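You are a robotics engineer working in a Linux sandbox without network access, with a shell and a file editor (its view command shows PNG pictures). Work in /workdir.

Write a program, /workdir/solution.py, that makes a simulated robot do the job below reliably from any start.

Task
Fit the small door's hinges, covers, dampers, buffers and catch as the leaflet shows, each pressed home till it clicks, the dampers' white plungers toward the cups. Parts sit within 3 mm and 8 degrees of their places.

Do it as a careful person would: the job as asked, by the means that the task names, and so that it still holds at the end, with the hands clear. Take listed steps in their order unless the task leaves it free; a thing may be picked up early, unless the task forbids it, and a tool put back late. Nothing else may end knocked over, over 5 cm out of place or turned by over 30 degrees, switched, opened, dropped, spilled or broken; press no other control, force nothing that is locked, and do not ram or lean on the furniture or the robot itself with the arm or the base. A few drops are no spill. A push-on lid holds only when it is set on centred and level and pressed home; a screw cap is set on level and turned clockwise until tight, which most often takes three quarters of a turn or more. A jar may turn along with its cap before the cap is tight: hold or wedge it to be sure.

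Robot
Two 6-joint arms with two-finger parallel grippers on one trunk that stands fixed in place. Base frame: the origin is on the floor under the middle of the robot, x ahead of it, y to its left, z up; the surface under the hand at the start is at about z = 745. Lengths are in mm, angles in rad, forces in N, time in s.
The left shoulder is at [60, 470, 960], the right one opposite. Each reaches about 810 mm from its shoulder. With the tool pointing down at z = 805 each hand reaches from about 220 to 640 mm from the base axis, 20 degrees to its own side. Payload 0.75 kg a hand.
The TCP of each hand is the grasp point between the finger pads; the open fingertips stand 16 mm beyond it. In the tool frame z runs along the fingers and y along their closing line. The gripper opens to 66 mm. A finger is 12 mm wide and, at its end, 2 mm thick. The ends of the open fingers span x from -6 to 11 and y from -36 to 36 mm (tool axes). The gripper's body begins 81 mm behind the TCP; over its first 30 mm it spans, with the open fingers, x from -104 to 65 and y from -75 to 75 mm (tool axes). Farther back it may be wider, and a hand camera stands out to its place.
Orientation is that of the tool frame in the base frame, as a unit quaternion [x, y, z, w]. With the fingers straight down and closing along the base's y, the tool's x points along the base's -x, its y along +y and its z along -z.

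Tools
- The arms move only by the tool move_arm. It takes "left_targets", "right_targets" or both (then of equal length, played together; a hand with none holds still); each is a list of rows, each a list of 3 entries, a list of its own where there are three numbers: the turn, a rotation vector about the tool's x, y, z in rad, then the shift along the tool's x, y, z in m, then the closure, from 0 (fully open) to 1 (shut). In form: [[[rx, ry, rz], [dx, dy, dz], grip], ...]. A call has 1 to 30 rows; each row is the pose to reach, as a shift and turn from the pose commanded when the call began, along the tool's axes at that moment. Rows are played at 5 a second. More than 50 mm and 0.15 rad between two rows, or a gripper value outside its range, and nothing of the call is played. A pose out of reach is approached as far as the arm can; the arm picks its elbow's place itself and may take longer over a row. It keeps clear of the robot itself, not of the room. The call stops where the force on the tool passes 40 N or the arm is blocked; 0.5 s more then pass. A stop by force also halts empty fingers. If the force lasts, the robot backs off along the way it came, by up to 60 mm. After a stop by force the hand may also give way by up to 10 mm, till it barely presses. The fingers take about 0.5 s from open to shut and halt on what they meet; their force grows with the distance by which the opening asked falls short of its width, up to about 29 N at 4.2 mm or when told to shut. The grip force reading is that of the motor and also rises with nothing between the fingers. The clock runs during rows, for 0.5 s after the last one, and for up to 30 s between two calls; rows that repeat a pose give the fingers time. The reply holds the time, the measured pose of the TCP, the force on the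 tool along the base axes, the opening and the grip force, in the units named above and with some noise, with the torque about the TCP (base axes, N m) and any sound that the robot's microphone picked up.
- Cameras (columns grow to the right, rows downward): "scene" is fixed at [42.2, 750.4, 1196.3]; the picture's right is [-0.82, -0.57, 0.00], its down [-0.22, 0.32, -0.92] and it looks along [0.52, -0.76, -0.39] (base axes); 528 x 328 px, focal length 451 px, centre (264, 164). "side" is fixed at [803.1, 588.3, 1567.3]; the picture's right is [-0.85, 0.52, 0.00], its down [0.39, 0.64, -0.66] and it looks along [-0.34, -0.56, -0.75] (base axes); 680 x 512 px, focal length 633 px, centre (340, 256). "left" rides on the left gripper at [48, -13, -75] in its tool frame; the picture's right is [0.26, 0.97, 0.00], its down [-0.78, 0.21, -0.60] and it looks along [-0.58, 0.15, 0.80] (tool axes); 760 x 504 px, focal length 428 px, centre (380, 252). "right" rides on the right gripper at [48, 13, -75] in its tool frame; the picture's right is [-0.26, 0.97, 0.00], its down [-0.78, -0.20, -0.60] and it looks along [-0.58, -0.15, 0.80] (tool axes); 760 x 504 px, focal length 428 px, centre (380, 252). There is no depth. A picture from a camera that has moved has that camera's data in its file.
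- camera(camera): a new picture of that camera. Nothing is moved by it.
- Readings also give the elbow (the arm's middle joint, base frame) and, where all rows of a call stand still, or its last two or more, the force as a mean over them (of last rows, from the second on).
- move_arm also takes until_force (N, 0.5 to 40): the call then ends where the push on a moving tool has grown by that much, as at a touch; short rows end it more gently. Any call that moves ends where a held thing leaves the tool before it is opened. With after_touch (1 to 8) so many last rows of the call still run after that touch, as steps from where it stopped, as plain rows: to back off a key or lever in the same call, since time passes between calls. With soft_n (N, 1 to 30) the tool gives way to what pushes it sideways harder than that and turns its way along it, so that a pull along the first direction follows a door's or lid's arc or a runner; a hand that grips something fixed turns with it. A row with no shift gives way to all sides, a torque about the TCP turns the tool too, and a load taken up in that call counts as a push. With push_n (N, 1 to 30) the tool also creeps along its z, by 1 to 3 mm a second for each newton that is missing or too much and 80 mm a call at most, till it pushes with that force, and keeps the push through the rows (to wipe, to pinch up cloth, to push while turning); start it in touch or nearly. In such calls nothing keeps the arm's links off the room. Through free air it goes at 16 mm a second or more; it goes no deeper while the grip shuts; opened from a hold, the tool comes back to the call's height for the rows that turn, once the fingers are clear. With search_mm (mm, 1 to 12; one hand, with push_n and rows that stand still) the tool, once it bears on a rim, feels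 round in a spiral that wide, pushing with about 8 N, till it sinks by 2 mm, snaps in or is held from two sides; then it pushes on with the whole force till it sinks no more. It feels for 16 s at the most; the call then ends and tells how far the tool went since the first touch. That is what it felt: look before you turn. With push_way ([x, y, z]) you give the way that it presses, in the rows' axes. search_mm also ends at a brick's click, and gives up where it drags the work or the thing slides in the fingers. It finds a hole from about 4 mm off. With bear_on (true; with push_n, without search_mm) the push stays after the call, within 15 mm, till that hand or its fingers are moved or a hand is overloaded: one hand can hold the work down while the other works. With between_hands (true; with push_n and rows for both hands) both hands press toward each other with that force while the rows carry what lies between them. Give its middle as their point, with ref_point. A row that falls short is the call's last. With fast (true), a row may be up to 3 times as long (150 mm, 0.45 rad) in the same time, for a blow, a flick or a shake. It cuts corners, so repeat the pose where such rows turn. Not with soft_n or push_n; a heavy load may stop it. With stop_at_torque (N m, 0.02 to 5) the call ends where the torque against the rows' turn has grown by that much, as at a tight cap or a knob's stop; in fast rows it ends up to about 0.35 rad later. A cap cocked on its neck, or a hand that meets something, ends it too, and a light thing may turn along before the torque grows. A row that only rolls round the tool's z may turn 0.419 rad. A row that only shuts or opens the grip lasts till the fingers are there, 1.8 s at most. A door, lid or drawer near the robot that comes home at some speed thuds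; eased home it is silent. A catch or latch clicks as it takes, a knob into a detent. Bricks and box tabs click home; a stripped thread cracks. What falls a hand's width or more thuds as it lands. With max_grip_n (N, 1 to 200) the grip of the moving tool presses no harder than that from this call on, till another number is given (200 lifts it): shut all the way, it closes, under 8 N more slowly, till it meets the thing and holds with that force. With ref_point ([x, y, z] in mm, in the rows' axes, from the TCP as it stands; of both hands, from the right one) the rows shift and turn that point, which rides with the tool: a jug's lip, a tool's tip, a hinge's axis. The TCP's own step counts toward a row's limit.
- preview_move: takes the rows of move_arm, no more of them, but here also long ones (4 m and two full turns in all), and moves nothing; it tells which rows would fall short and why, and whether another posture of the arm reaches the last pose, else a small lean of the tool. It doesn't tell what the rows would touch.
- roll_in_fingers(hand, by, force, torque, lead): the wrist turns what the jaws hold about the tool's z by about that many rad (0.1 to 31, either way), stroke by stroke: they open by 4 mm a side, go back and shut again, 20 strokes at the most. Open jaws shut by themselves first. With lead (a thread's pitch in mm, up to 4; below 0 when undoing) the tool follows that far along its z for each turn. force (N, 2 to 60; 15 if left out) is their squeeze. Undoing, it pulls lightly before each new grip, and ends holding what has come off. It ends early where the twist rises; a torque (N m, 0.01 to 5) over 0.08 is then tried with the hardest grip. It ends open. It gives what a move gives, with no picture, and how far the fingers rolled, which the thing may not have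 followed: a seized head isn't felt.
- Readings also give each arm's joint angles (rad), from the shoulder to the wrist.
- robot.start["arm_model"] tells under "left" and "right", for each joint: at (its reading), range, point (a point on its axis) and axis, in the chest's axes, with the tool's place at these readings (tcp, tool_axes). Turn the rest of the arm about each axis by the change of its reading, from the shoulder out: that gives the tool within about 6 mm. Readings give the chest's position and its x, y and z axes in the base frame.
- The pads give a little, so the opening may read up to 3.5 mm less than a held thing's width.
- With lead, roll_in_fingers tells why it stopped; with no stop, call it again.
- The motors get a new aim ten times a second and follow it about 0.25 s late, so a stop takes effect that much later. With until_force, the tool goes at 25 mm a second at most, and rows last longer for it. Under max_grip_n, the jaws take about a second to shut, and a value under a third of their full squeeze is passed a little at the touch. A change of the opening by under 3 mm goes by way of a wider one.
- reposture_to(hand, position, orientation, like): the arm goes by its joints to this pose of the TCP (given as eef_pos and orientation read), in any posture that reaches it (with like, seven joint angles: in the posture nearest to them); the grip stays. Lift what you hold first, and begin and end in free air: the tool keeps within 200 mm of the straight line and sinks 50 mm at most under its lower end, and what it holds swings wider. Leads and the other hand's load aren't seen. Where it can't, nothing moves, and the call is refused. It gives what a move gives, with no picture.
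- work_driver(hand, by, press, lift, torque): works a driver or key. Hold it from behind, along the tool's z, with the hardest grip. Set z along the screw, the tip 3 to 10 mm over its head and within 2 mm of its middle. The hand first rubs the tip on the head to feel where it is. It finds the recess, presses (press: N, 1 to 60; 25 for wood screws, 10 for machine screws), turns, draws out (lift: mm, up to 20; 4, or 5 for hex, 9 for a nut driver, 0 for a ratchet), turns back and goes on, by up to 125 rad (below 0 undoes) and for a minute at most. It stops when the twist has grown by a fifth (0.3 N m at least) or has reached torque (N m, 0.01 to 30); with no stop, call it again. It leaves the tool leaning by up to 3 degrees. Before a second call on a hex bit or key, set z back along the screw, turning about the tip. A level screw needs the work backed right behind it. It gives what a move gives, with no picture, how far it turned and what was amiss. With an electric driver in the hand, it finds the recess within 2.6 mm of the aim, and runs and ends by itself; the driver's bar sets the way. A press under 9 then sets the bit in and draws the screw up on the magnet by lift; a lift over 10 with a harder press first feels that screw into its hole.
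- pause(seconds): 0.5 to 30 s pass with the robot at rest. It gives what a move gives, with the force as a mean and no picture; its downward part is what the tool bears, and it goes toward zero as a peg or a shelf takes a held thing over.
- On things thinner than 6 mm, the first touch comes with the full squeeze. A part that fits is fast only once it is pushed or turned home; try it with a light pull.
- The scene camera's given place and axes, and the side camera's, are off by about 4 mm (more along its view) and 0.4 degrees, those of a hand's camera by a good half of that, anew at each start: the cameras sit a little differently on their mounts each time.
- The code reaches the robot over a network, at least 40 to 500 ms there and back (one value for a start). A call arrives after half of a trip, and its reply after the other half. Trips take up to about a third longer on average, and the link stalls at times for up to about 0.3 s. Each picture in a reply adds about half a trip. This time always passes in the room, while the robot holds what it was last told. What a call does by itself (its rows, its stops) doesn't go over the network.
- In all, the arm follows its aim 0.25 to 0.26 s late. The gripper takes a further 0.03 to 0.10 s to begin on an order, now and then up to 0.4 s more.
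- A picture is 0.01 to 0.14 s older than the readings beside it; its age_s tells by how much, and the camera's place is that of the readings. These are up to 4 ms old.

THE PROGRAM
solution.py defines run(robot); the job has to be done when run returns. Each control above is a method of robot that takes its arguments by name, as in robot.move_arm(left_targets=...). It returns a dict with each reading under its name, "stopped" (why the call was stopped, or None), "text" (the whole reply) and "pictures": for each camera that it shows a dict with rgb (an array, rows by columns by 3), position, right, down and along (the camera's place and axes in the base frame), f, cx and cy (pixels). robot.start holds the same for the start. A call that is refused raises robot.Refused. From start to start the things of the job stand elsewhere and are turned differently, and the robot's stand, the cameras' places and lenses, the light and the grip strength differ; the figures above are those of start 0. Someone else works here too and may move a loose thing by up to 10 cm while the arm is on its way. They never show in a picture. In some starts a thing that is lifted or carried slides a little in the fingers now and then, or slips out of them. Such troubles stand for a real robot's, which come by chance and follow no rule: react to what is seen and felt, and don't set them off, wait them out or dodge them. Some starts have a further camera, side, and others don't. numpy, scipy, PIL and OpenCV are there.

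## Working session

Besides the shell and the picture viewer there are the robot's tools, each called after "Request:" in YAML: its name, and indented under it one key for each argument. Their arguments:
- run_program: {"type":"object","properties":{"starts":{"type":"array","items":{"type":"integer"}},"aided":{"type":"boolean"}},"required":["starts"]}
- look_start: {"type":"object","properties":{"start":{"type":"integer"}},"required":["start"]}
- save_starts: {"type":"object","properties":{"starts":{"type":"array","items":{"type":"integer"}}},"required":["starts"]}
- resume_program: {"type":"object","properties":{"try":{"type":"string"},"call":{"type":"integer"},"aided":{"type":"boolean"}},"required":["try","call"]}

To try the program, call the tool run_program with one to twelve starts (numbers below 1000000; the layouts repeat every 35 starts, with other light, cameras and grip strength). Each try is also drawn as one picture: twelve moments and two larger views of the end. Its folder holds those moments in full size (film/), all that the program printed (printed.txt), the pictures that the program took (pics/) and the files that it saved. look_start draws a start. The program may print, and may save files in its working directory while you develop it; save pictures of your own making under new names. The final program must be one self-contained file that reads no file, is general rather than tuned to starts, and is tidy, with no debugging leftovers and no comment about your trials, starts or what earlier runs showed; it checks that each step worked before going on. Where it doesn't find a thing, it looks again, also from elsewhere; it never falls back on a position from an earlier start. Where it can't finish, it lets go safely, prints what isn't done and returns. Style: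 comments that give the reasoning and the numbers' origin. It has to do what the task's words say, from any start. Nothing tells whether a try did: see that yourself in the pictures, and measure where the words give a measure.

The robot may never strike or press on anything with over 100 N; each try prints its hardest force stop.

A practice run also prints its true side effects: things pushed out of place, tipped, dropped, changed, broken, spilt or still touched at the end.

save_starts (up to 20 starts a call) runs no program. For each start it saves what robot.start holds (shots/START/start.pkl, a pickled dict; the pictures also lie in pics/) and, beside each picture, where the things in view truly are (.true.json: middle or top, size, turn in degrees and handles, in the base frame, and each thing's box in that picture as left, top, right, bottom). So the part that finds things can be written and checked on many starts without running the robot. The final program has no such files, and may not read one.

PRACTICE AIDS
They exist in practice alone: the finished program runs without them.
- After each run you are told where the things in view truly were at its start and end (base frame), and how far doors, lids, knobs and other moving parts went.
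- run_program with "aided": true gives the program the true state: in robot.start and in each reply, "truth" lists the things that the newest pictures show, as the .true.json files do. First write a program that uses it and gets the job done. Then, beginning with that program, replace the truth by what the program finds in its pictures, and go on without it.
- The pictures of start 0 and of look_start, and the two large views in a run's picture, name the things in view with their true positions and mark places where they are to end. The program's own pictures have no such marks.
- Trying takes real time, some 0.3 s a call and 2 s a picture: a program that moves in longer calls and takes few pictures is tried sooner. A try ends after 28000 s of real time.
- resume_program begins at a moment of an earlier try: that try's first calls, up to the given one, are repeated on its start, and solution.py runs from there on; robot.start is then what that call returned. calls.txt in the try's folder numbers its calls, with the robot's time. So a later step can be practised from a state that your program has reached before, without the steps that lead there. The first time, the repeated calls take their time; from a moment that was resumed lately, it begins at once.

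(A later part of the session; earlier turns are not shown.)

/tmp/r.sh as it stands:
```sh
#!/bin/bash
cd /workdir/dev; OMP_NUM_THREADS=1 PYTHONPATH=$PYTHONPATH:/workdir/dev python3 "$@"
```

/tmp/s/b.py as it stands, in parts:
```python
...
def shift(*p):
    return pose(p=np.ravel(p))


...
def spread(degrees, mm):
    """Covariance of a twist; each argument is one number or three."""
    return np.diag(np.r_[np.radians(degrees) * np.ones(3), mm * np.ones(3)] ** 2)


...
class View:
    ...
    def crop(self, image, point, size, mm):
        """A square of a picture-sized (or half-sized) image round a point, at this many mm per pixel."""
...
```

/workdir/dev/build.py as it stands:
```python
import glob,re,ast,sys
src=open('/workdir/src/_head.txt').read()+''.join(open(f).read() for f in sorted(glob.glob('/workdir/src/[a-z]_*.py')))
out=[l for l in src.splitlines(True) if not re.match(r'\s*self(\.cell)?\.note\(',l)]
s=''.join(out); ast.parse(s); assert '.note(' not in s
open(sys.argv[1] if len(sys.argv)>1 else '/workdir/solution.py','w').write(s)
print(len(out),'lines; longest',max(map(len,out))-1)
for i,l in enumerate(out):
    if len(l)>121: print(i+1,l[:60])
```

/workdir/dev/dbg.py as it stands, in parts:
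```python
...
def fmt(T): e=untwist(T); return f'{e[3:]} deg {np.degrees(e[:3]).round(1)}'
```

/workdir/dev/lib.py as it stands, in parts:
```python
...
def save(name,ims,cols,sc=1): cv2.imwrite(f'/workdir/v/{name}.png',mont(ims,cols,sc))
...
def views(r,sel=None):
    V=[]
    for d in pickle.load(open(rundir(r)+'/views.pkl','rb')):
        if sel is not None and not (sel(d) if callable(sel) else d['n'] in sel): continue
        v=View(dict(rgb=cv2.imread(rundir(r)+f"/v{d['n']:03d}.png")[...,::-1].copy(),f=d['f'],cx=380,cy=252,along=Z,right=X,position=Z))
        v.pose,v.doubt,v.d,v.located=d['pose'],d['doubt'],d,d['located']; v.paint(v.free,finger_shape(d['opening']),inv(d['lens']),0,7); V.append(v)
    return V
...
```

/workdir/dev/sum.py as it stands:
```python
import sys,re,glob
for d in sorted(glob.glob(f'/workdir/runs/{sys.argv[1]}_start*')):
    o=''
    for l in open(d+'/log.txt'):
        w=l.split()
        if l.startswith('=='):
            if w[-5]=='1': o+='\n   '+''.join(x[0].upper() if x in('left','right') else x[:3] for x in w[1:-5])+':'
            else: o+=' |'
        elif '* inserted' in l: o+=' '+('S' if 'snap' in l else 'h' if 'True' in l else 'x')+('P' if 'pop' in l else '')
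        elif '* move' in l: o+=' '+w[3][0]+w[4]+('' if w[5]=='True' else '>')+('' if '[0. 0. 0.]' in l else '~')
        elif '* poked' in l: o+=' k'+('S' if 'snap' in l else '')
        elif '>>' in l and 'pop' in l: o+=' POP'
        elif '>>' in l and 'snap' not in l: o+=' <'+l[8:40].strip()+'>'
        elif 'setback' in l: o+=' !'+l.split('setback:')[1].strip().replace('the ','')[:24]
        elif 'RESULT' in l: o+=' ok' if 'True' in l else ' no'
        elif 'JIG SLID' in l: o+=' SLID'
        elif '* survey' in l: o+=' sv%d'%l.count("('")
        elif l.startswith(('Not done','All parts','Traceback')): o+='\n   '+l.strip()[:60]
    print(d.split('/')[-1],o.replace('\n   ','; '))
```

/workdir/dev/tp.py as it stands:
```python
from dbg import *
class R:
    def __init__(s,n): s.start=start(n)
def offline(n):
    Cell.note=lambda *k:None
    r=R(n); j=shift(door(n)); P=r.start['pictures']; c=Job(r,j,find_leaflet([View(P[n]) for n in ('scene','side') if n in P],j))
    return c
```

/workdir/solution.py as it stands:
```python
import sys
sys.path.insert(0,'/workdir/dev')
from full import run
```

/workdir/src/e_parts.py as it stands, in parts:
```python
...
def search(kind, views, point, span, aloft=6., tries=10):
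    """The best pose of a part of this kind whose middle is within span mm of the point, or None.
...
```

Request:
run_program:
  starts: [109,113,125,132,133,134,135,136,137,138,139,140]

```text
start 109: the program ran to its end; ended at 1363 s after 982 calls; force stops 0; side effects: none; picture: runs/039_start109/film.png
truly, at the start (base frame, mm): press-in hinge middle [386.0, -82.0, 767.0], turned -36.0 degrees; press-in hinge middle [389.0, -355.0, 762.0], turned 94.0 degrees; cup cover middle [570.0, 175.0, 768.0], turned -90.0 degrees; cup cover middle [570.0, -315.0, 768.0], turned -90.0 degrees; hinge damper middle [418.0, 250.0, 767.0], turned -17.0 degrees; hinge damper middle [487.0, -447.0, 755.0], turned 95.0 degrees; door buffer middle [531.0, 316.0, 754.0], turned -84.0 degrees; door buffer middle [415.0, -180.0, 766.0], turned -140.0 degrees; magnet catch middle [710.0, -300.0, 754.0], turned -102.0 degrees; door jig board middle [520.0, -70.0, 763.0], turned -90.0 degrees; small cabinet door middle [553.0, -70.0, 766.0], turned -90.0 degrees
truly, at the end (base frame, mm): press-in hinge middle [451.0, -180.0, 785.0], turned -89.0 degrees; press-in hinge middle [450.0, 40.0, 785.0], turned -89.0 degrees; cup cover middle [493.0, 40.0, 780.0], turned -90.0 degrees; cup cover middle [494.0, -180.0, 780.0], turned -90.0 degrees; hinge damper middle [441.0, 39.0, 805.0], turned -90.0 degrees; hinge damper middle [442.0, -181.0, 805.0], turned -90.0 degrees; door buffer middle [627.0, -224.0, 777.0], turned 175.0 degrees; door buffer middle [626.0, 86.0, 777.0], turned 111.0 degrees; magnet catch middle [626.0, -69.0, 776.0], turned -147.0 degrees

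start 113: the program ran to its end; ended at 1113 s after 854 calls; force stops 0; side effects: none; picture: runs/039_start113/film.png
truly, at the start (base frame, mm): press-in hinge middle [640.0, 344.0, 762.0], turned 55.0 degrees; press-in hinge middle [438.0, -240.0, 767.0], turned -87.0 degrees; cup cover middle [620.0, 225.0, 768.0], turned -90.0 degrees; cup cover middle [620.0, -265.0, 768.0], turned -90.0 degrees; hinge damper middle [436.0, -22.0, 767.0], turned -147.0 degrees; hinge damper middle [671.0, -411.0, 755.0], turned 135.0 degrees; door buffer middle [504.0, 366.0, 754.0], turned -137.0 degrees; door buffer middle [689.0, -323.0, 766.0], turned -11.0 degrees; magnet catch middle [585.0, -373.0, 766.0], turned 54.0 degrees; door jig board middle [570.0, -20.0, 763.0], turned -90.0 degrees; small cabinet door middle [603.0, -20.0, 766.0], turned -90.0 degrees
truly, at the end (base frame, mm): press-in hinge middle [483.0, 58.0, 785.0], turned -90.0 degrees; press-in hinge middle [483.0, -163.0, 785.0], turned -90.0 degrees; cup cover middle [525.0, 57.0, 780.0], turned -90.0 degrees; cup cover middle [526.0, -163.0, 780.0], turned -90.0 degrees; hinge damper middle [473.0, 58.0, 805.0], turned -90.0 degrees; hinge damper middle [474.0, -163.0, 805.0], turned -90.0 degrees; door buffer middle [658.0, 103.0, 777.0], turned -87.0 degrees; door buffer middle [659.0, -207.0, 777.0], turned 36.0 degrees; magnet catch middle [659.0, -52.0, 776.0], turned 140.0 degrees

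start 125: the program ran to its end; ended at 1240 s after 913 calls; force stops 0; side effects: none; picture: runs/039_start125/film.png
truly, at the start (base frame, mm): press-in hinge middle [410.0, 380.0, 767.0], turned -101.0 degrees; press-in hinge middle [731.0, -244.0, 761.0], turned 11.0 degrees; cup cover middle [620.0, 325.0, 768.0], turned -90.0 degrees; cup cover middle [620.0, -165.0, 768.0], turned -90.0 degrees; hinge damper middle [473.0, 475.0, 757.0], turned -129.0 degrees; hinge damper middle [464.0, -68.0, 767.0], turned -115.0 degrees; door buffer middle [623.0, 456.0, 754.0], turned 49.0 degrees; door buffer middle [473.0, -246.0, 766.0], turned -161.0 degrees; magnet catch middle [590.0, -340.0, 754.0], turned -81.0 degrees; door jig board middle [570.0, 80.0, 763.0], turned -90.0 degrees; small cabinet door middle [603.0, 80.0, 766.0], turned -90.0 degrees
truly, at the end (base frame, mm): press-in hinge middle [500.0, 189.0, 785.0], turned -90.0 degrees; press-in hinge middle [500.0, -31.0, 785.0], turned -90.0 degrees; cup cover middle [543.0, 189.0, 780.0], turned -90.0 degrees; cup cover middle [542.0, -31.0, 780.0], turned -90.0 degrees; hinge damper middle [490.0, -31.0, 805.0], turned -91.0 degrees; hinge damper middle [491.0, 189.0, 805.0], turned -90.0 degrees; door buffer middle [676.0, 234.0, 777.0], turned 86.0 degrees; door buffer middle [675.0, -76.0, 777.0], turned 141.0 degrees; magnet catch middle [676.0, 79.0, 776.0], turned -179.0 degrees

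start 132: the program ran to its end; ended at 1194 s after 864 calls; force stops 0; side effects: none; picture: runs/039_start132/film.png
truly, at the start (base frame, mm): press-in hinge middle [348.0, 179.0, 763.0], turned -113.0 degrees; press-in hinge middle [455.0, -265.0, 778.0], turned -90.0 degrees; cup cover middle [570.0, 225.0, 768.0], turned -90.0 degrees; cup cover middle [570.0, -265.0, 768.0], turned -90.0 degrees; hinge damper middle [593.0, 386.0, 755.0], turned -113.0 degrees; hinge damper middle [378.0, -148.0, 767.0], turned 134.0 degrees; door buffer middle [601.0, 191.0, 766.0], turned -40.0 degrees; door buffer middle [717.0, -263.0, 754.0], turned -11.0 degrees; magnet catch middle [565.0, -436.0, 754.0], turned -123.0 degrees; door jig board middle [520.0, -20.0, 763.0], turned -90.0 degrees; small cabinet door middle [553.0, -20.0, 766.0], turned -90.0 degrees
truly, at the end (base frame, mm): press-in hinge middle [449.0, 90.0, 785.0], turned -90.0 degrees; press-in hinge middle [449.0, -130.0, 785.0], turned -90.0 degrees; cup cover middle [492.0, 90.0, 780.0], turned -90.0 degrees; cup cover middle [492.0, -130.0, 780.0], turned -90.0 degrees; hinge damper middle [440.0, -130.0, 805.0], turned -90.0 degrees; hinge damper middle [440.0, 90.0, 805.0], turned -90.0 degrees; door buffer middle [625.0, 135.0, 777.0], turned -49.0 degrees; door buffer middle [625.0, -175.0, 777.0], turned 4.0 degrees; magnet catch middle [625.0, -20.0, 776.0], turned -147.0 degrees

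start 133: the program ran to its end; ended at 1746 s after 1028 calls; force stops 0; side effects: none; picture: runs/039_start133/film.png
truly, at the start (base frame, mm): press-in hinge middle [656.0, 335.0, 770.0], turned 9.0 degrees; press-in hinge middle [477.0, -375.0, 759.0], turned -64.0 degrees; cup cover middle [570.0, 275.0, 768.0], turned -90.0 degrees; cup cover middle [570.0, -215.0, 768.0], turned -90.0 degrees; hinge damper middle [387.0, 396.0, 760.0], turned 78.0 degrees; hinge damper middle [626.0, -308.0, 767.0], turned -90.0 degrees; door buffer middle [392.0, 161.0, 766.0], turned -38.0 degrees; door buffer middle [433.0, -49.0, 766.0], turned -30.0 degrees; magnet catch middle [479.0, -217.0, 766.0], turned 170.0 degrees; door jig board middle [520.0, 30.0, 763.0], turned -90.0 degrees; small cabinet door middle [553.0, 30.0, 766.0], turned -90.0 degrees
truly, at the end (base frame, mm): press-in hinge middle [451.0, 140.0, 785.0], turned -90.0 degrees; press-in hinge middle [451.0, -80.0, 785.0], turned -90.0 degrees; cup cover middle [494.0, 140.0, 780.0], turned -90.0 degrees; cup cover middle [494.0, -80.0, 780.0], turned -89.0 degrees; hinge damper middle [442.0, 140.0, 805.0], turned -90.0 degrees; hinge damper middle [442.0, -80.0, 805.0], turned -90.0 degrees; door buffer middle [627.0, 185.0, 777.0], turned -35.0 degrees; door buffer middle [627.0, -125.0, 777.0], turned -109.0 degrees; magnet catch middle [627.0, 30.0, 776.0], turned 62.0 degrees

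start 134: the program ran to its end; ended at 885 s after 655 calls; force stops 0; side effects: none; picture: runs/039_start134/film.png
truly, at the start (base frame, mm): press-in hinge middle [538.0, 340.0, 759.0], turned 80.0 degrees; press-in hinge middle [387.0, -217.0, 762.0], turned 129.0 degrees; cup cover middle [570.0, 175.0, 768.0], turned -90.0 degrees; cup cover middle [570.0, -315.0, 768.0], turned -90.0 degrees; hinge damper middle [425.0, 291.0, 767.0], turned 42.0 degrees; hinge damper middle [367.0, -460.0, 755.0], turned -14.0 degrees; door buffer middle [586.0, 243.0, 766.0], turned 59.0 degrees; door buffer middle [651.0, -294.0, 766.0], turned -33.0 degrees; magnet catch middle [629.0, -416.0, 766.0], turned 8.0 degrees; door jig board middle [520.0, -70.0, 763.0], turned -90.0 degrees; small cabinet door middle [553.0, -70.0, 766.0], turned -90.0 degrees
truly, at the end (base frame, mm): press-in hinge middle [450.0, 40.0, 785.0], turned -90.0 degrees; press-in hinge middle [450.0, -180.0, 785.0], turned -90.0 degrees; cup cover middle [492.0, 40.0, 780.0], turned -90.0 degrees; cup cover middle [493.0, -180.0, 780.0], turned -90.0 degrees; hinge damper middle [440.0, 40.0, 805.0], turned -90.0 degrees; hinge damper middle [441.0, -180.0, 805.0], turned -90.0 degrees; door buffer middle [625.0, 86.0, 777.0], turned 11.0 degrees; door buffer middle [626.0, -224.0, 777.0], turned -67.0 degrees; magnet catch middle [625.0, -69.0, 776.0], turned -16.0 degrees

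start 135: the program ran to its end; ended at 1081 s after 740 calls; force stops 0; side effects: none; picture: runs/039_start135/film.png
truly, at the start (base frame, mm): press-in hinge middle [412.0, 38.0, 759.0], turned -180.0 degrees; press-in hinge middle [615.0, -422.0, 759.0], turned -86.0 degrees; cup cover middle [620.0, 225.0, 768.0], turned -90.0 degrees; cup cover middle [620.0, -265.0, 768.0], turned -90.0 degrees; hinge damper middle [511.0, 377.0, 755.0], turned -103.0 degrees; hinge damper middle [483.0, -382.0, 767.0], turned -161.0 degrees; door buffer middle [441.0, 364.0, 754.0], turned -35.0 degrees; door buffer middle [632.0, -324.0, 766.0], turned -52.0 degrees; magnet catch middle [698.0, -340.0, 766.0], turned -28.0 degrees; door jig board middle [570.0, -20.0, 763.0], turned -90.0 degrees; small cabinet door middle [603.0, -20.0, 766.0], turned -90.0 degrees
truly, at the end (base frame, mm): press-in hinge middle [487.0, 66.0, 785.0], turned -91.0 degrees; press-in hinge middle [486.0, -154.0, 785.0], turned -90.0 degrees; cup cover middle [529.0, 66.0, 780.0], turned -90.0 degrees; cup cover middle [529.0, -154.0, 780.0], turned -90.0 degrees; hinge damper middle [477.0, 67.0, 805.0], turned -90.0 degrees; hinge damper middle [477.0, -154.0, 805.0], turned -91.0 degrees; door buffer middle [663.0, 111.0, 777.0], turned -107.0 degrees; door buffer middle [662.0, -199.0, 777.0], turned 11.0 degrees; magnet catch middle [662.0, -44.0, 776.0], turned 34.0 degrees

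start 136: the program ran to its end; ended at 1054 s after 681 calls; force stops 0; side effects: none; picture: runs/039_start136/film.png
truly, at the start (base frame, mm): press-in hinge middle [433.0, 372.0, 759.0], turned 77.0 degrees; press-in hinge middle [618.0, -371.0, 762.0], turned -145.0 degrees; cup cover middle [570.0, 225.0, 768.0], turned -90.0 degrees; cup cover middle [570.0, -265.0, 768.0], turned -90.0 degrees; hinge damper middle [611.0, 370.0, 757.0], turned 106.0 degrees; hinge damper middle [362.0, -393.0, 757.0], turned 55.0 degrees; door buffer middle [399.0, 143.0, 766.0], turned -168.0 degrees; door buffer middle [470.0, -392.0, 754.0], turned 116.0 degrees; magnet catch middle [707.0, -286.0, 754.0], turned -154.0 degrees; door jig board middle [520.0, -20.0, 763.0], turned -90.0 degrees; small cabinet door middle [553.0, -20.0, 766.0], turned -90.0 degrees
truly, at the end (base frame, mm): press-in hinge middle [450.0, 90.0, 785.0], turned -90.0 degrees; press-in hinge middle [450.0, -130.0, 785.0], turned -90.0 degrees; cup cover middle [493.0, 90.0, 780.0], turned -90.0 degrees; cup cover middle [492.0, -130.0, 780.0], turned -90.0 degrees; hinge damper middle [441.0, 90.0, 805.0], turned -90.0 degrees; hinge damper middle [440.0, -130.0, 805.0], turned -90.0 degrees; door buffer middle [626.0, 135.0, 777.0], turned -83.0 degrees; door buffer middle [625.0, -175.0, 777.0], turned -132.0 degrees; magnet catch middle [626.0, -20.0, 776.0], turned -152.0 degrees

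start 137: the program ran to its end; ended at 1619 s after 986 calls; force stops 0; side effects: none; picture: runs/039_start137/film.png
truly, at the start (base frame, mm): press-in hinge middle [443.0, 259.0, 769.0], turned -156.0 degrees; press-in hinge middle [417.0, -340.0, 767.0], turned -115.0 degrees; cup cover middle [620.0, 175.0, 768.0], turned -90.0 degrees; cup cover middle [620.0, -315.0, 768.0], turned -90.0 degrees; hinge damper middle [689.0, 183.0, 767.0], turned 10.0 degrees; hinge damper middle [530.0, -472.0, 755.0], turned -8.0 degrees; door buffer middle [417.0, 82.0, 754.0], turned 101.0 degrees; door buffer middle [643.0, -401.0, 766.0], turned 171.0 degrees; magnet catch middle [453.0, -99.0, 766.0], turned -136.0 degrees; door jig board middle [570.0, -70.0, 763.0], turned -90.0 degrees; small cabinet door middle [603.0, -70.0, 766.0], turned -90.0 degrees
truly, at the end (base frame, mm): press-in hinge middle [500.0, 40.0, 785.0], turned -90.0 degrees; press-in hinge middle [500.0, -180.0, 785.0], turned -90.0 degrees; cup cover middle [542.0, 40.0, 780.0], turned -89.0 degrees; cup cover middle [543.0, -180.0, 780.0], turned -89.0 degrees; hinge damper middle [491.0, -180.0, 805.0], turned -90.0 degrees; hinge damper middle [490.0, 40.0, 805.0], turned -90.0 degrees; door buffer middle [675.0, 85.0, 777.0], turned 77.0 degrees; door buffer middle [676.0, -225.0, 777.0], turned -120.0 degrees; magnet catch middle [676.0, -70.0, 776.0], turned -101.0 degrees

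start 138: the program ran to its end; ended at 1303 s after 881 calls; force stops 0; side effects: none; picture: runs/039_start138/film.png
truly, at the start (base frame, mm): press-in hinge middle [575.0, 488.0, 759.0], turned -85.0 degrees; press-in hinge middle [496.0, -336.0, 759.0], turned 81.0 degrees; cup cover middle [620.0, 325.0, 768.0], turned -90.0 degrees; cup cover middle [620.0, -165.0, 768.0], turned -90.0 degrees; hinge damper middle [449.0, 180.0, 767.0], turned 14.0 degrees; hinge damper middle [454.0, -141.0, 767.0], turned -64.0 degrees; door buffer middle [494.0, 329.0, 766.0], turned 101.0 degrees; door buffer middle [502.0, -220.0, 766.0], turned 141.0 degrees; magnet catch middle [566.0, -339.0, 754.0], turned -18.0 degrees; door jig board middle [570.0, 80.0, 763.0], turned -90.0 degrees; small cabinet door middle [603.0, 80.0, 766.0], turned -90.0 degrees
truly, at the end (base frame, mm): press-in hinge middle [501.0, 190.0, 785.0], turned -90.0 degrees; press-in hinge middle [501.0, -31.0, 785.0], turned -89.0 degrees; cup cover middle [544.0, 190.0, 780.0], turned -90.0 degrees; cup cover middle [544.0, -30.0, 780.0], turned -90.0 degrees; hinge damper middle [492.0, 190.0, 805.0], turned -90.0 degrees; hinge damper middle [492.0, -31.0, 805.0], turned -90.0 degrees; door buffer middle [677.0, 235.0, 777.0], turned 58.0 degrees; door buffer middle [676.0, -75.0, 777.0], turned -169.0 degrees; magnet catch middle [677.0, 80.0, 776.0], turned -7.0 degrees

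start 139: the program ran to its end; ended at 1131 s after 686 calls; force stops 0; side effects: none; picture: runs/039_start139/film.png
truly, at the start (base frame, mm): press-in hinge middle [513.0, 344.0, 765.0], turned -43.0 degrees; press-in hinge middle [345.0, -234.0, 761.0], turned -47.0 degrees; cup cover middle [570.0, 225.0, 768.0], turned -90.0 degrees; cup cover middle [570.0, -265.0, 768.0], turned -90.0 degrees; hinge damper middle [393.0, -3.0, 767.0], turned -143.0 degrees; hinge damper middle [433.0, -412.0, 755.0], turned -83.0 degrees; door buffer middle [390.0, 314.0, 766.0], turned -65.0 degrees; door buffer middle [429.0, -364.0, 766.0], turned -11.0 degrees; magnet catch middle [583.0, -434.0, 754.0], turned -1.0 degrees; door jig board middle [520.0, -20.0, 763.0], turned -90.0 degrees; small cabinet door middle [553.0, -20.0, 766.0], turned -90.0 degrees
truly, at the end (base frame, mm): press-in hinge middle [450.0, 90.0, 785.0], turned -90.0 degrees; press-in hinge middle [450.0, -130.0, 785.0], turned -90.0 degrees; cup cover middle [493.0, 90.0, 780.0], turned -90.0 degrees; cup cover middle [493.0, -130.0, 780.0], turned -90.0 degrees; hinge damper middle [441.0, 90.0, 805.0], turned -90.0 degrees; hinge damper middle [441.0, -130.0, 805.0], turned -90.0 degrees; door buffer middle [626.0, 135.0, 777.0], turned -159.0 degrees; door buffer middle [626.0, -175.0, 777.0], turned 117.0 degrees; magnet catch middle [626.0, -20.0, 776.0], turned 90.0 degrees

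start 140: the program ran to its end; ended at 1632 s after 1028 calls; force stops 0; side effects: none; picture: runs/039_start140/film.png
truly, at the start (base frame, mm): press-in hinge middle [576.0, 314.0, 759.0], turned -77.0 degrees; press-in hinge middle [444.0, -304.0, 770.0], turned -179.0 degrees; cup cover middle [620.0, 175.0, 768.0], turned -90.0 degrees; cup cover middle [620.0, -315.0, 768.0], turned -90.0 degrees; hinge damper middle [431.0, 267.0, 767.0], turned 117.0 degrees; hinge damper middle [777.0, -327.0, 755.0], turned -155.0 degrees; door buffer middle [463.0, 213.0, 766.0], turned -119.0 degrees; door buffer middle [689.0, -393.0, 766.0], turned 123.0 degrees; magnet catch middle [539.0, -366.0, 766.0], turned -172.0 degrees; door jig board middle [570.0, -70.0, 763.0], turned -90.0 degrees; small cabinet door middle [603.0, -70.0, 766.0], turned -90.0 degrees
truly, at the end (base frame, mm): press-in hinge middle [501.0, 40.0, 785.0], turned -90.0 degrees; press-in hinge middle [501.0, -180.0, 785.0], turned -90.0 degrees; cup cover middle [544.0, 40.0, 780.0], turned -90.0 degrees; cup cover middle [544.0, -180.0, 780.0], turned -90.0 degrees; hinge damper middle [492.0, 41.0, 805.0], turned -90.0 degrees; hinge damper middle [492.0, -180.0, 805.0], turned -90.0 degrees; door buffer middle [677.0, 85.0, 777.0], turned -154.0 degrees; door buffer middle [676.0, -225.0, 777.0], turned 174.0 degrees; magnet catch middle [677.0, -70.0, 776.0], turned 144.0 degrees
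```

```bash
cd /workdir; python3 dev/sum.py 039
```

```text
039_start109 ; Lhin: sv9 r5.3 <stopped in row 5 (right hand): t> !stopped in row 5 (right  | sv9 r5.1 S ok; Rhin: r10.7> <stopped in row 1 (right hand): t> !stopped in row 1 (right  | sv9 r0.7 S ok; Lcov: l1.2 S ok; Rcov: r0.9 S ok; Ldam: l0.4 S ok; Rdam: r1.0 S ok; Lbuf: l2.8 x h <left hand out of reach, approach> !arm fell short | kS ok; Rbuf: l9.4> | r1.2 x S ok; cat: r16.5> | r2.9 <stopped in row 6 (right hand): t> !stopped in row 6 (right  | sv9 r3.2 h no | kS ok; All parts are home. |
039_start113 ; Lhin: sv9 l7.6> <stopped in row 6 (left hand): th> !stopped in row 6 (left h | sv9 l7.6> | l1.1 S ok; Rhin: r1.5 S ok; Lcov: l2.8 S ok; Rcov: r2.2 S ok; Ldam: l0.9 S ok; Rdam: r3.7 S ok; Lbuf: l3.9 S ok; Rbuf: r3.2 h no | kS ok; cat: SLID SLID r5.8 h no | kS ok; All parts are home. |
039_start125 ; Lhin: sv9 l1.9 S ok; Rhin: r7.6> | | r79.9>~ !hinge has moved | r80.0>~ !fingers missed hinge | | r13.7~ S ok; Lcov: l1.0 S ok; Rcov: r5.0 S ok; Ldam: l0.2 S ok; Rdam: l13.0> | r1.5 S ok; Lbuf: l2.0 S ok; Rbuf: r5.6 x x S ok; cat: r11.8> | l4.3 h no | kS ok; All parts are home. |
039_start132 ; Lhin: sv9 l3.4 S ok; Rhin: r6.6> | r0.2 S ok; Lcov: l0.8 S ok; Rcov: r0.7 S ok; Ldam: l0.4 S ok; Rdam: l23.4> | l10.7> | r1.2 S ok; Lbuf: l2.1 h no | kS ok; Rbuf: r3.1 h no | kS ok; cat: r4.6 h !arm fell short | k ok; All parts are home. |
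039_start133 ; Lhin: sv9 l9.2> <stopped in row 6 (left hand): th> !stopped in row 6 (left h | sv9 l9.2> | r6.8> | !hinge is not where it wa | sv9 l10.7> | l0.4 S ok; Rhin: r75.4>~ | !hinge is not where it wa | sv9 r1.0 S ok; Lcov: l0.7 S ok; Rcov: r1.2 S ok; Ldam: l2.4 S ok; Rdam: r9.9> | r0.6 S ok; Lbuf: l1.6 S ok; Rbuf: r2.2 h no | kS ok; cat: r14.7> | l4.0 h no | kS ok; All parts are home. |
039_start134 ; Lhin: sv9 l1.9 S ok; Rhin: r0.2 S ok; Lcov: l1.4 S ok; Rcov: r0.5 S ok; Ldam: l0.6 S ok; Rdam: r0.1 S ok; Lbuf: l2.6 S ok; Rbuf: r1.7 h no | kS ok; cat: r3.7 S ok; All parts are home. |
039_start135 ; Lhin: sv9 l1.4 x S ok; Rhin: r0.9 <stopped in row 4 (right hand): t> !stopped in row 4 (right  | sv9 r4.2 S ok; Lcov: l1.9 S ok; Rcov: r1.9 S ok; Ldam: l0.4 S ok; Rdam: r0.2 S ok; Lbuf: l3.5 h <left hand out of reach, approach> !arm fell short | kS ok; Rbuf: r2.8 S ok; cat: SLID SLID r6.1 h no | kS ok; All parts are home. |
039_start136 ; Lhin: sv9 l0.6 S ok; Rhin: r0.6 S ok; Lcov: l0.9 S ok; Rcov: r0.7 S ok; Ldam: l11.2> | l0.2 S ok; Rdam: r17.7>~ | r0.2 S ok; Lbuf: l2.1 S ok; Rbuf: r1.7 S ok; cat: r5.6 h no | kS ok; All parts are home. |
039_start137 ; Lhin: sv9 l2.2 S ok; Rhin: r0.9 <stopped in row 8 (right hand): t> !stopped in row 8 (right  | sv9 !hinge is not where it wa | sv9 r73.6> !fingers met something ov | r77.8>~ !fingers met something ov | r75.1> !fingers met something ov | r78.6>~ | r0.8 S ok; Lcov: l3.3 h h x x h no | kS ok; Rcov: r1.3 S ok; Ldam: r3.4 S ok; Rdam: l12.3> | r0.6 S ok; Lbuf: l5.1 S ok; Rbuf: r2.2 x S ok; cat: r5.7 S ok; All parts are home. |
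039_start138 ; Lhin: sv9 l6.3> | l0.6 S ok; Rhin: r3.4 S ok; Lcov: l1.3 S ok; Rcov: r4.5 S ok; Ldam: l0.2 S ok; Rdam: r9.1> | r1.0 S ok; Lbuf: l2.3 S ok; Rbuf: r5.6 S <right hand out of reach, approac> !arm fell short | k ok; cat: r11.9> | l4.4 h no | | !catch is not where it wa | sv9 k ok; All parts are home. |
039_start139 ; Lhin: sv9 l0.3 S ok; Rhin: r7.7> | r0.4 S ok; Lcov: l0.8 S ok; Rcov: r0.7 S ok; Ldam: l0.5 S ok; Rdam: !damper is not where it w | sv9 r0.2 S ok; Lbuf: l2.0 S ok; Rbuf: r1.6 x S ok; cat: r5.0 S ok; All parts are home. |
039_start140 ; Lhin: sv9 l2.3 S ok; Rhin: r2.4 S ok; Lcov: l4.8 x h no | kS ok; Rcov: r1.0 S ok; Ldam: l0.9 S ok; Rdam: | r12.3> | r0.2 S ok; Lbuf: l5.4 h no | kS ok; Rbuf: r2.3 h <right hand out of reach, approac> !arm fell short | kS ok; cat: r4.3 x x x x !catch has slid too far i | r6.5 h <right hand out of reach, approac> !arm fell short | kS ok; All parts are home. |
```

```bash
cd /workdir; cp -r src src_v8; python3 dev/build.py fallback_039.py
f(){ awk -v a="$2" -v b="$3" '$0 ~ "^== "a {p=1} $0 ~ "^== "b {p=0} p' runs/039_start$1/log.txt | grep -v "  look\|low \|slid?\|prs \|room\|firm\|last look" | cut -c1-165; }
f 137 "right hinge 1 " "left cover 1 "; echo; f 138 "catch 2 " "end"; echo; f 140 "catch 1 " "catch 3 "
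```

```text
2200 lines; longest 120
== right hinge 1 calls 69 cpu 38
 * located hinge 0.68 [197. 187. 198.] [0.8 2. ] [-158.38 -282.64   -0.44] deg [ -7.1 -31.  -24.9]
 * move hinge right 0.9 True 75 skew [0. 0. 0.] leans 27.0 5.0
 * closed 17.1 17.7
   >> ['stopped in row 8 (right hand): the held thing left the tool; the commanded pose is now the measured one']
setback: stopped in row 8 (right hand): the held thing left the tool; the commanded pose is now the measured one
== right hinge 2 calls 94 cpu 40
 * in free_hands the part slipped out
 * survey [('damper', [86.0, 253.0, -8.0]), ('damper', [-73.0, -402.0, -20.0]), ('hinge', [-103.0, 110.0, 7.0]), ('cover', [17.0, 245.0, -8.0]), ('cover', [17.0, -24
 * located hinge 0.17 [32. 29. 39.] [ 34.4 102.2] [-176.56 -291.92  -17.64] deg [ -8.5  68.9 -10.9]
setback: the hinge is not where it was
== right hinge 3 calls 121 cpu 45
 * survey [('damper', [86.0, 253.0, -8.0]), ('damper', [-73.0, -402.0, -20.0]), ('hinge', [-103.0, 110.0, 7.0]), ('cover', [17.0, 245.0, -8.0]), ('cover', [17.0, -24
 * located hinge 0.67 [139. 126. 192.] [0.1 0.3] [-231.59 -307.82   -7.  ] deg [-119.1   64.6  -28.1]
 * move hinge right 73.6 False 541 skew [0. 0. 0.] leans 42.0 False
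setback: the fingers met something over the hinge
== right hinge 4 calls 148 cpu 50
 * located hinge 0.61 [170. 128.  54.] [2.1 1.1] [-231.64 -308.14   -8.41] deg [-120.1   64.2  -29. ]
 * move hinge right 77.8 False 542 skew [-15.   0.   0.] leans 28.0 False
setback: the fingers met something over the hinge
== right hinge 5 calls 161 cpu 52
 * located hinge 0.68 [100. 116. 177.] [10.9  8.7] [-237.03 -311.47   -7.1 ] deg [-123.3   54.7  -23.6]
 * move hinge right 75.1 False 538 skew [0. 0. 0.] leans 43.0 False
setback: the fingers met something over the hinge
== right hinge 6 calls 174 cpu 54
 * located hinge 0.51 [ 41. 160. 115.] [2.  1.3] [-237.29 -312.2    -8.22] deg [-124.4   53.6  -24.3]
 * move hinge right 78.6 False 553 skew [30.  0.  0.] leans 26.0 False
 * closed 14.1 13.8
 * hold hinge [0.38] [225.] [-13.24 -16.59  -0.97] deg [  2.5  -0.9 -30.2] [0.42 0.31 0.27] 12.9
== right hinge 7 calls 226 cpu 58
 * located hinge 0.66 [176. 140. 151.] [17.9 35. ] [-139.48 -502.49  -14.34] deg [ -8.  -20.3 -40.9]
 * move hinge right 0.8 True 74 skew [0. 0. 0.] leans 16.0 5.0
 * closed 17.1 17.7
 * hold hinge [0.63 0.8 ] [140. 134.] [ 0.79 -0.8   0.39] deg [-0.7  0.5 -1.1] [0.12 0.21 0.18] 17.1
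   >> ['heard: snap']
 * inserted hinge 0 True {'snap'} [-0.55 -0.23  0.3 ] deg [ 0.1 -0.  -0.2]
 * RESULT hinge True {'snap'} [0.63 0.73] [-0.23 -0.03  0.58] deg [-0.2 -0.6 -0.1]

== catch 2 calls 590 cpu 102
 * located catch 0.85 [66. 74. 71.] [0.8 1.5] [-214.49    0.84  -21.48] deg [  63.1   33.6 -107.9]
 * move catch left 4.4 True 279 skew [0. 0. 0.] leans 10.0 50.0
 * closed 19.3 20.5
 * hold catch [0.74 0.29] [80. 52.] [-6.34 -0.99 -2.21] deg [ 0.7 -5.9 -0.2] [0.37 0.19 0.09] 19.3
 * inserted catch 0 True set() [-1.61 -0.26  2.1 ] deg [-0.1  0.  -0.3]
 * not seated? 0.32 [-0.9  -0.7  -0.12] deg [-8.  -1.5  0.6]
 * located catch 0.63 [36. 37. 47.] [ 10.7 163. ] [70.73 -2.79 10.93] deg [-62.8 151.2   8. ]
 * RESULT catch False set() [0.61 0.61 0.66] [-3.51 -0.78 10.93] deg [ -9.7 162.6  -0. ]
== catch 3 calls 664 cpu 108
 * located catch 0.63 [33. 35. 41.] [0.4 3.8] [70.39 -2.86 10.71] deg [-62.2 147.2   8.2]
 * poke left 51.0 [ 8.6  0.  15. ] [73.7  -4.94 19.19]
   >> ['heard: snap']
 * draw 4.0 [-1.71  1.25 -0.11] [5.7, -3.0, 2.8]
 * draw 8.0 [-5.76  3.49 -0.08] [5.5, -3.1, 2.3]
 * draw 12.0 [-9.98  6.1  -1.4 ] [3.8, -2.8, 1.0]
 * draw 16.0 [-13.94   7.83  -6.73] [4.6, -2.6, 0.4]
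== catch 4 calls 689 cpu 119
 * located catch 0.34 [13. 15. 18.] [14.1 12.2] [69.23  0.29  7.  ] deg [-20.2 159.1  -1.8]
setback: the catch is not where it was
== catch 5 calls 697 cpu 120
 * survey [('damper', [-112.0, -111.0, 29.0]), ('damper', [-112.0, 110.0, 29.0]), ('hinge', [-102.0, -110.0, 7.0]), ('hinge', [-103.0, 110.0, 8.0]), ('cover', [-60.0
 * poke left 45.0 [ 3.6  -1.57 15.  ] [73.23  0.08  8.4 ]
 * poked set() [ 2.99 -0.18  0.27] [-3.67, 1.63, 22.34]
 * RESULT catch True set() [0.89 0.87 0.88] [-0.02 -0.22 -0.2 ] deg [-0.9 -0.5  0. ]
All parts are home.

== catch 1 calls 680 cpu 66
 * located catch 0.77 [73. 45. 60.] [0.4 1.5] [ -64.11 -296.87   -9.94] deg [ 43.2 -49.6  79.5]
 * move catch right 4.3 True 156 skew [0. 0. 0.] leans 10.0 50.0
 * closed 19.5 20.5
 * hold catch [0.85 0.72] [83. 30.] [-1.18 -0.29 -0.39] deg [-0.9  0.6  0. ] [0.27 0.18 0.1 ] 19.4
 * inserted catch 0 False set() [ 1.97 -1.34  9.33] deg [-0.2 -0.4  0.1]
 * hold catch [0.88 0.79] [85. 29.] [-0.36  0.    0.16] deg [-0.1 -1.2  0.2] [0.28 0.19 0.1 ] 19.4
 * inserted catch 1 False set() [1.41 0.21 9.1 ] deg [-0.2 -0.3  0.1]
 * hold catch [0.88 0.77] [87. 30.] [0.55 0.26 0.01] deg [ 0.6 -1.9 -0.1] [0.28 0.22 0.11] 19.4
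 * inserted catch 2 False set() [1.05 1.19 9.37] deg [-0.1 -0.  -0. ]
 * hold catch [0.89 0.72] [74. 25.] [-0.3   0.09  0.11] deg [ 0.2 -0.2  0.1] [0.33 0.27 0.12] 19.4
 * inserted catch 3 False set() [ 1.39 -0.37  7.07] deg [-0.2 -0.3 -0.1]
 * hold catch [0.85 0.7 ] [95. 29.] [ 1.32 -0.15  2.07] deg [ -0.3 -21.9   0.3] [0.23 0.21 0.19] 19.4
setback: the catch has slid too far in the fingers
== catch 2 calls 805 cpu 71
 * hold catch [0.77] [97.] [-0.51 -0.01  0.08] deg [-0.1  0.8 -0.1] [0.4  0.29 0.35] 19.4
 * located catch 0.9 [73. 75. 76.] [1.3 4. ] [-214.83 -217.45  -20.84] deg [ -1.1   0.9 149.9]
 * move catch right 6.5 True 156 skew [0. 0. 0.] leans 51.0 50.0
 * closed 19.5 20.5
 * hold catch [0.81 0.77] [82. 40.] [-0.37 -0.12 -0.03] deg [-0.1  0.8 -0.1] [0.25 0.15 0.1 ] 19.5
 * inserted catch 0 True set() [ 1.51 -0.1   0.66] deg [ 0.  -0.2 -0.2]
   >> ["right hand out of reach, approached as far as the arm can: row 1 (row 1: the arm can't take that pose from this posture; short by 0.0 mm and 0.052 rad)"]
setback: the arm fell short
```

```bash
cd /workdir; awk '/^== right hinge 3 /{p=1} /^== right hinge 6 /{p=0} p' runs/039_start137/log.txt | grep "low \|look \|move" | tail -n +15 | cut -c1-100 | head -48; grep -A8 "inserted catch 0" runs/039_start138/log.txt | cut -c1-90
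```

```text
  look 57 right hinge 3 right 0 0.0 res [0. 0. 0.] [0. 0. 0.]
  look 58 right hinge 3 right 53 0.93 res [ 0.01 -0.   -0.01] [-0.02 -0.08  0.  ]
  look 59 right hinge 3 right 222 0.94 res [-0.01 -0.02  0.01] [-0.07  0.05  0.01]
 * move hinge right 73.6 False 541 skew [0. 0. 0.] leans 42.0 False
  look 60 right hinge 3 right 2 0.48 res [0. 0. 0.] [0. 0. 0.]
 * last look [132. 125. 193.  79.] [214. 202. 260. 150.] [-0.06 -0.05 -0.07] deg [-0.1  0.2 -0. ]
     low 35.3 [16.15  9.73] [0.1 0.2 0. ] F [ 0.4  0.4 -0.5] u [0 0 0 0 0 0]
     low 31.8 [15.92 10.4 ] [-0.   0.   0.1] F [-0.9  0.2  0.6] u [ 3 22  2  3 -3  1]
     low 26.0 [15.17 10.15] [ 0.2 -0.3  0. ] F [-3.  -2.   0.7] u [ 2 22 -2  3 -3  0]
     low 19.7 [16.79 11.1 ] [-0.2  0.3 -0. ] F [-2.6 -1.3  1.7] u [-2 22 -4  3 -3  0]
     low 13.2 [14.12  9.45] [ 0.4 -0.4  0.2] F [ 1.3 -0.2  1.3] u [-3 22  6  3 -3  2]
     low 5.7 [8.58 6.6 ] [ 0.5 -0.2  0.4] F [4.7 3.5 7.9] u [-5 34 -4  2  3 -5]
  look 61 right hinge 4 right 156 0.9 res [ 0.03 -0.01  0.03] [-0.05 -0.15  0.02]
  look 62 right hinge 4 right 14 0.91 res [0. 0. 0.] [0. 0. 0.]
  look 63 right hinge 4 right 0 0.01 res [0. 0. 0.] [0. 0. 0.]
 * move hinge right 77.8 False 542 skew [-15.   0.   0.] leans 28.0 False
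  look 64 right hinge 4 right 2 0.55 res [0. 0. 0.] [0. 0. 0.]
 * last look [174. 118.  26. 122.] [232. 202. 148. 226.] [-0.05 -0.22 -0.39] deg [ 0.3 -0.3  0. ]
     low 34.0 [15.71  9.94] [ 0.4 -0.3  0.2] F [ 2.   0.  -0.1] u [0 0 0 0 0 0]
     low 29.2 [15.85  9.84] [-0.2  0.4  0.1] F [0.4 0.5 1.4] u [-1 22  6  1 -3 -2]
     low 23.4 [14.52  9.8 ] [-0.  -0.3 -0.1] F [-2.7 -0.8  2.2] u [-2 22 -6  2 -3 -2]
     low 17.8 [14.71  9.04] [ 0.3 -0.3  0. ] F [-0.1 -0.3  1.1] u [ 3 22  6 -2 -3  2]
     low 11.3 [13.08  8.07] [ 0.5 -0.4 -0.1] F [0.8 1.2 1.1] u [-3 22  6  0 -3 -2]
     low 8.9 [11.47  7.37] [ 0.  -0.4 -0.3] F [ 8.   4.5 15.3] u [ -3  33  14  -1 -10   1]
  look 65 right hinge 5 right 0 0.0 res [0. 0. 0.] [0. 0. 0.]
  look 66 right hinge 5 right 15 0.75 res [0. 0. 0.] [0. 0. 0.]
  look 67 right hinge 5 right 132 0.91 res [-0.   -0.01  0.02] [-0.04 -0.02 -0.01]
 * move hinge right 75.1 False 538 skew [0. 0. 0.] leans 43.0 False
  look 68 right hinge 5 right 0 0.84 res [0. 0. 0.] [0. 0. 0.]
 * last look [ 95. 115. 177. 141.] [170. 180. 228. 204.] [ 0.05  0.01 -0.05] deg [ 0.1  0.2 -0.2]
     low 34.0 [15.11 12.22] [-0.1 -0.3  0.1] F [-1.7 -1.4 -0.1] u [0 0 0 0 0 0]
     low 28.2 [15.54 12.17] [ 0.1 -0.1  0.2] F [-0.2 -0.2  1.1] u [ 2 22  6  0 -3  2]
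     low 23.3 [15.04 12.17] [ 0.1 -0.1  0.2] F [1.2 0.  1. ] u [ 2 22  5  3 -3  1]
     low 17.8 [12.41 11.9 ] [ 0.2 -0.4 -0.1] F [-0.6  0.4  0.9] u [ 2 22  6  3 -3  0]
     low 11.3 [9.06 8.74] [ 0.8 -0.7  0.6] F [1.  0.8 1.2] u [-2 22  6  1 -3  2]
     low 5.6 [9.05 8.54] [ 0.6 -0.3  0.5] F [ 6.1  7.3 16.1] u [ -5  26  21  -2 -23  -2]
 * inserted catch 0 True set() [-1.61 -0.26  2.1 ] deg [-0.1  0.  -0.3]
  look 101 catch 2 left 70 0.96 res [ 0.02  0.01 -0.02] [ 0.01 -0.23 -0.09]
  look 102 catch 2 right 82 0.95 res [0.   0.08 0.04] [ 0.31  0.02 -0.06]
  look 103 catch 2 left 72 0.95 res [ 0.01  0.05 -0.01] [ 0.18 -0.05  0.  ]
  look 104 catch 2 left 59 0.95 res [ 0.04 -0.03 -0.02] [-0.26 -0.27 -0.12]
  look 105 catch 2 left 195 0.83 res [-0.   -0.12 -0.02] [-0.7   0.52  0.44]
 * not seated? 0.32 [-0.9  -0.7  -0.12] deg [-8.  -1.5  0.6]
 * located catch 0.63 [36. 37. 47.] [ 10.7 163. ] [70.73 -2.79 10.93] deg [-62.8 151.2   8
 * RESULT catch False set() [0.61 0.61 0.66] [-3.51 -0.78 10.93] deg [ -9.7 162.6  -0. ]
```

```bash
cd /workdir; cat > /tmp/s/t13.py <<'E'
from tp import *
V=views((39,138),[103,104,105]); 
for v in V: v.blockers=[(JIG,inv(v.pose))]
g=shift(73,0,0)
ims=[crop(v,[73,0,5],22,300) for v in V]
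for z in (0,2,4,6):
    G=shift(0,0,z)@g
    f=Fit(CATCH,G,V,(3,2,1.4,1,.7,.5),(g,spread(6,3))); print(z,round(f.share,2),fmt(inv(g)@f.pose))
    f2=Fit(CATCH,G,V,(2,2,1.4,1,.7,.5)); print(z,round(f2.share,2),fmt(inv(g)@f2.pose))
f=search(CATCH,V,np.array([72,0,4.]),12.6); print(f.share,fmt(inv(g)@f.pose))
ims+=[crop(v,[73,0,5],22,300,[(CATCH.shape,inv(v.pose)@f2.pose)]) for v in V]
save('a',ims,3)
E
/tmp/r.sh /tmp/s/t13.py
```

```text
0 0.32 [ 0.86 -0.19 -0.17] deg [ 6.5 -1.8  0.4]
0 0.32 [ 0.81 -0.17 -0.23] deg [ 6.4 -1.4  0.3]
2 0.5 [-0.63 -1.15  2.99] deg [ 1.2 -3.7  0.8]
2 0.5 [-0.52 -0.94  3.01] deg [ 0.5 -3.4  0.1]
4 0.44 [-0.16  0.2   3.96] deg [ 4.1 -2.6 -0.6]
4 0.45 [-0.1   0.27  3.98] deg [ 4.1 -2.7 -0.2]
6 0.36 [-0.94 -0.11  4.84] deg [ 5.  -1.8  0.7]
6 0.24 [-0.91  0.74  6.58] deg [ 1.2 -2.1  0.5]
0.6333474099002224 [-2.27 -2.75 10.99] deg [-62.7 151.6   7.9]
```

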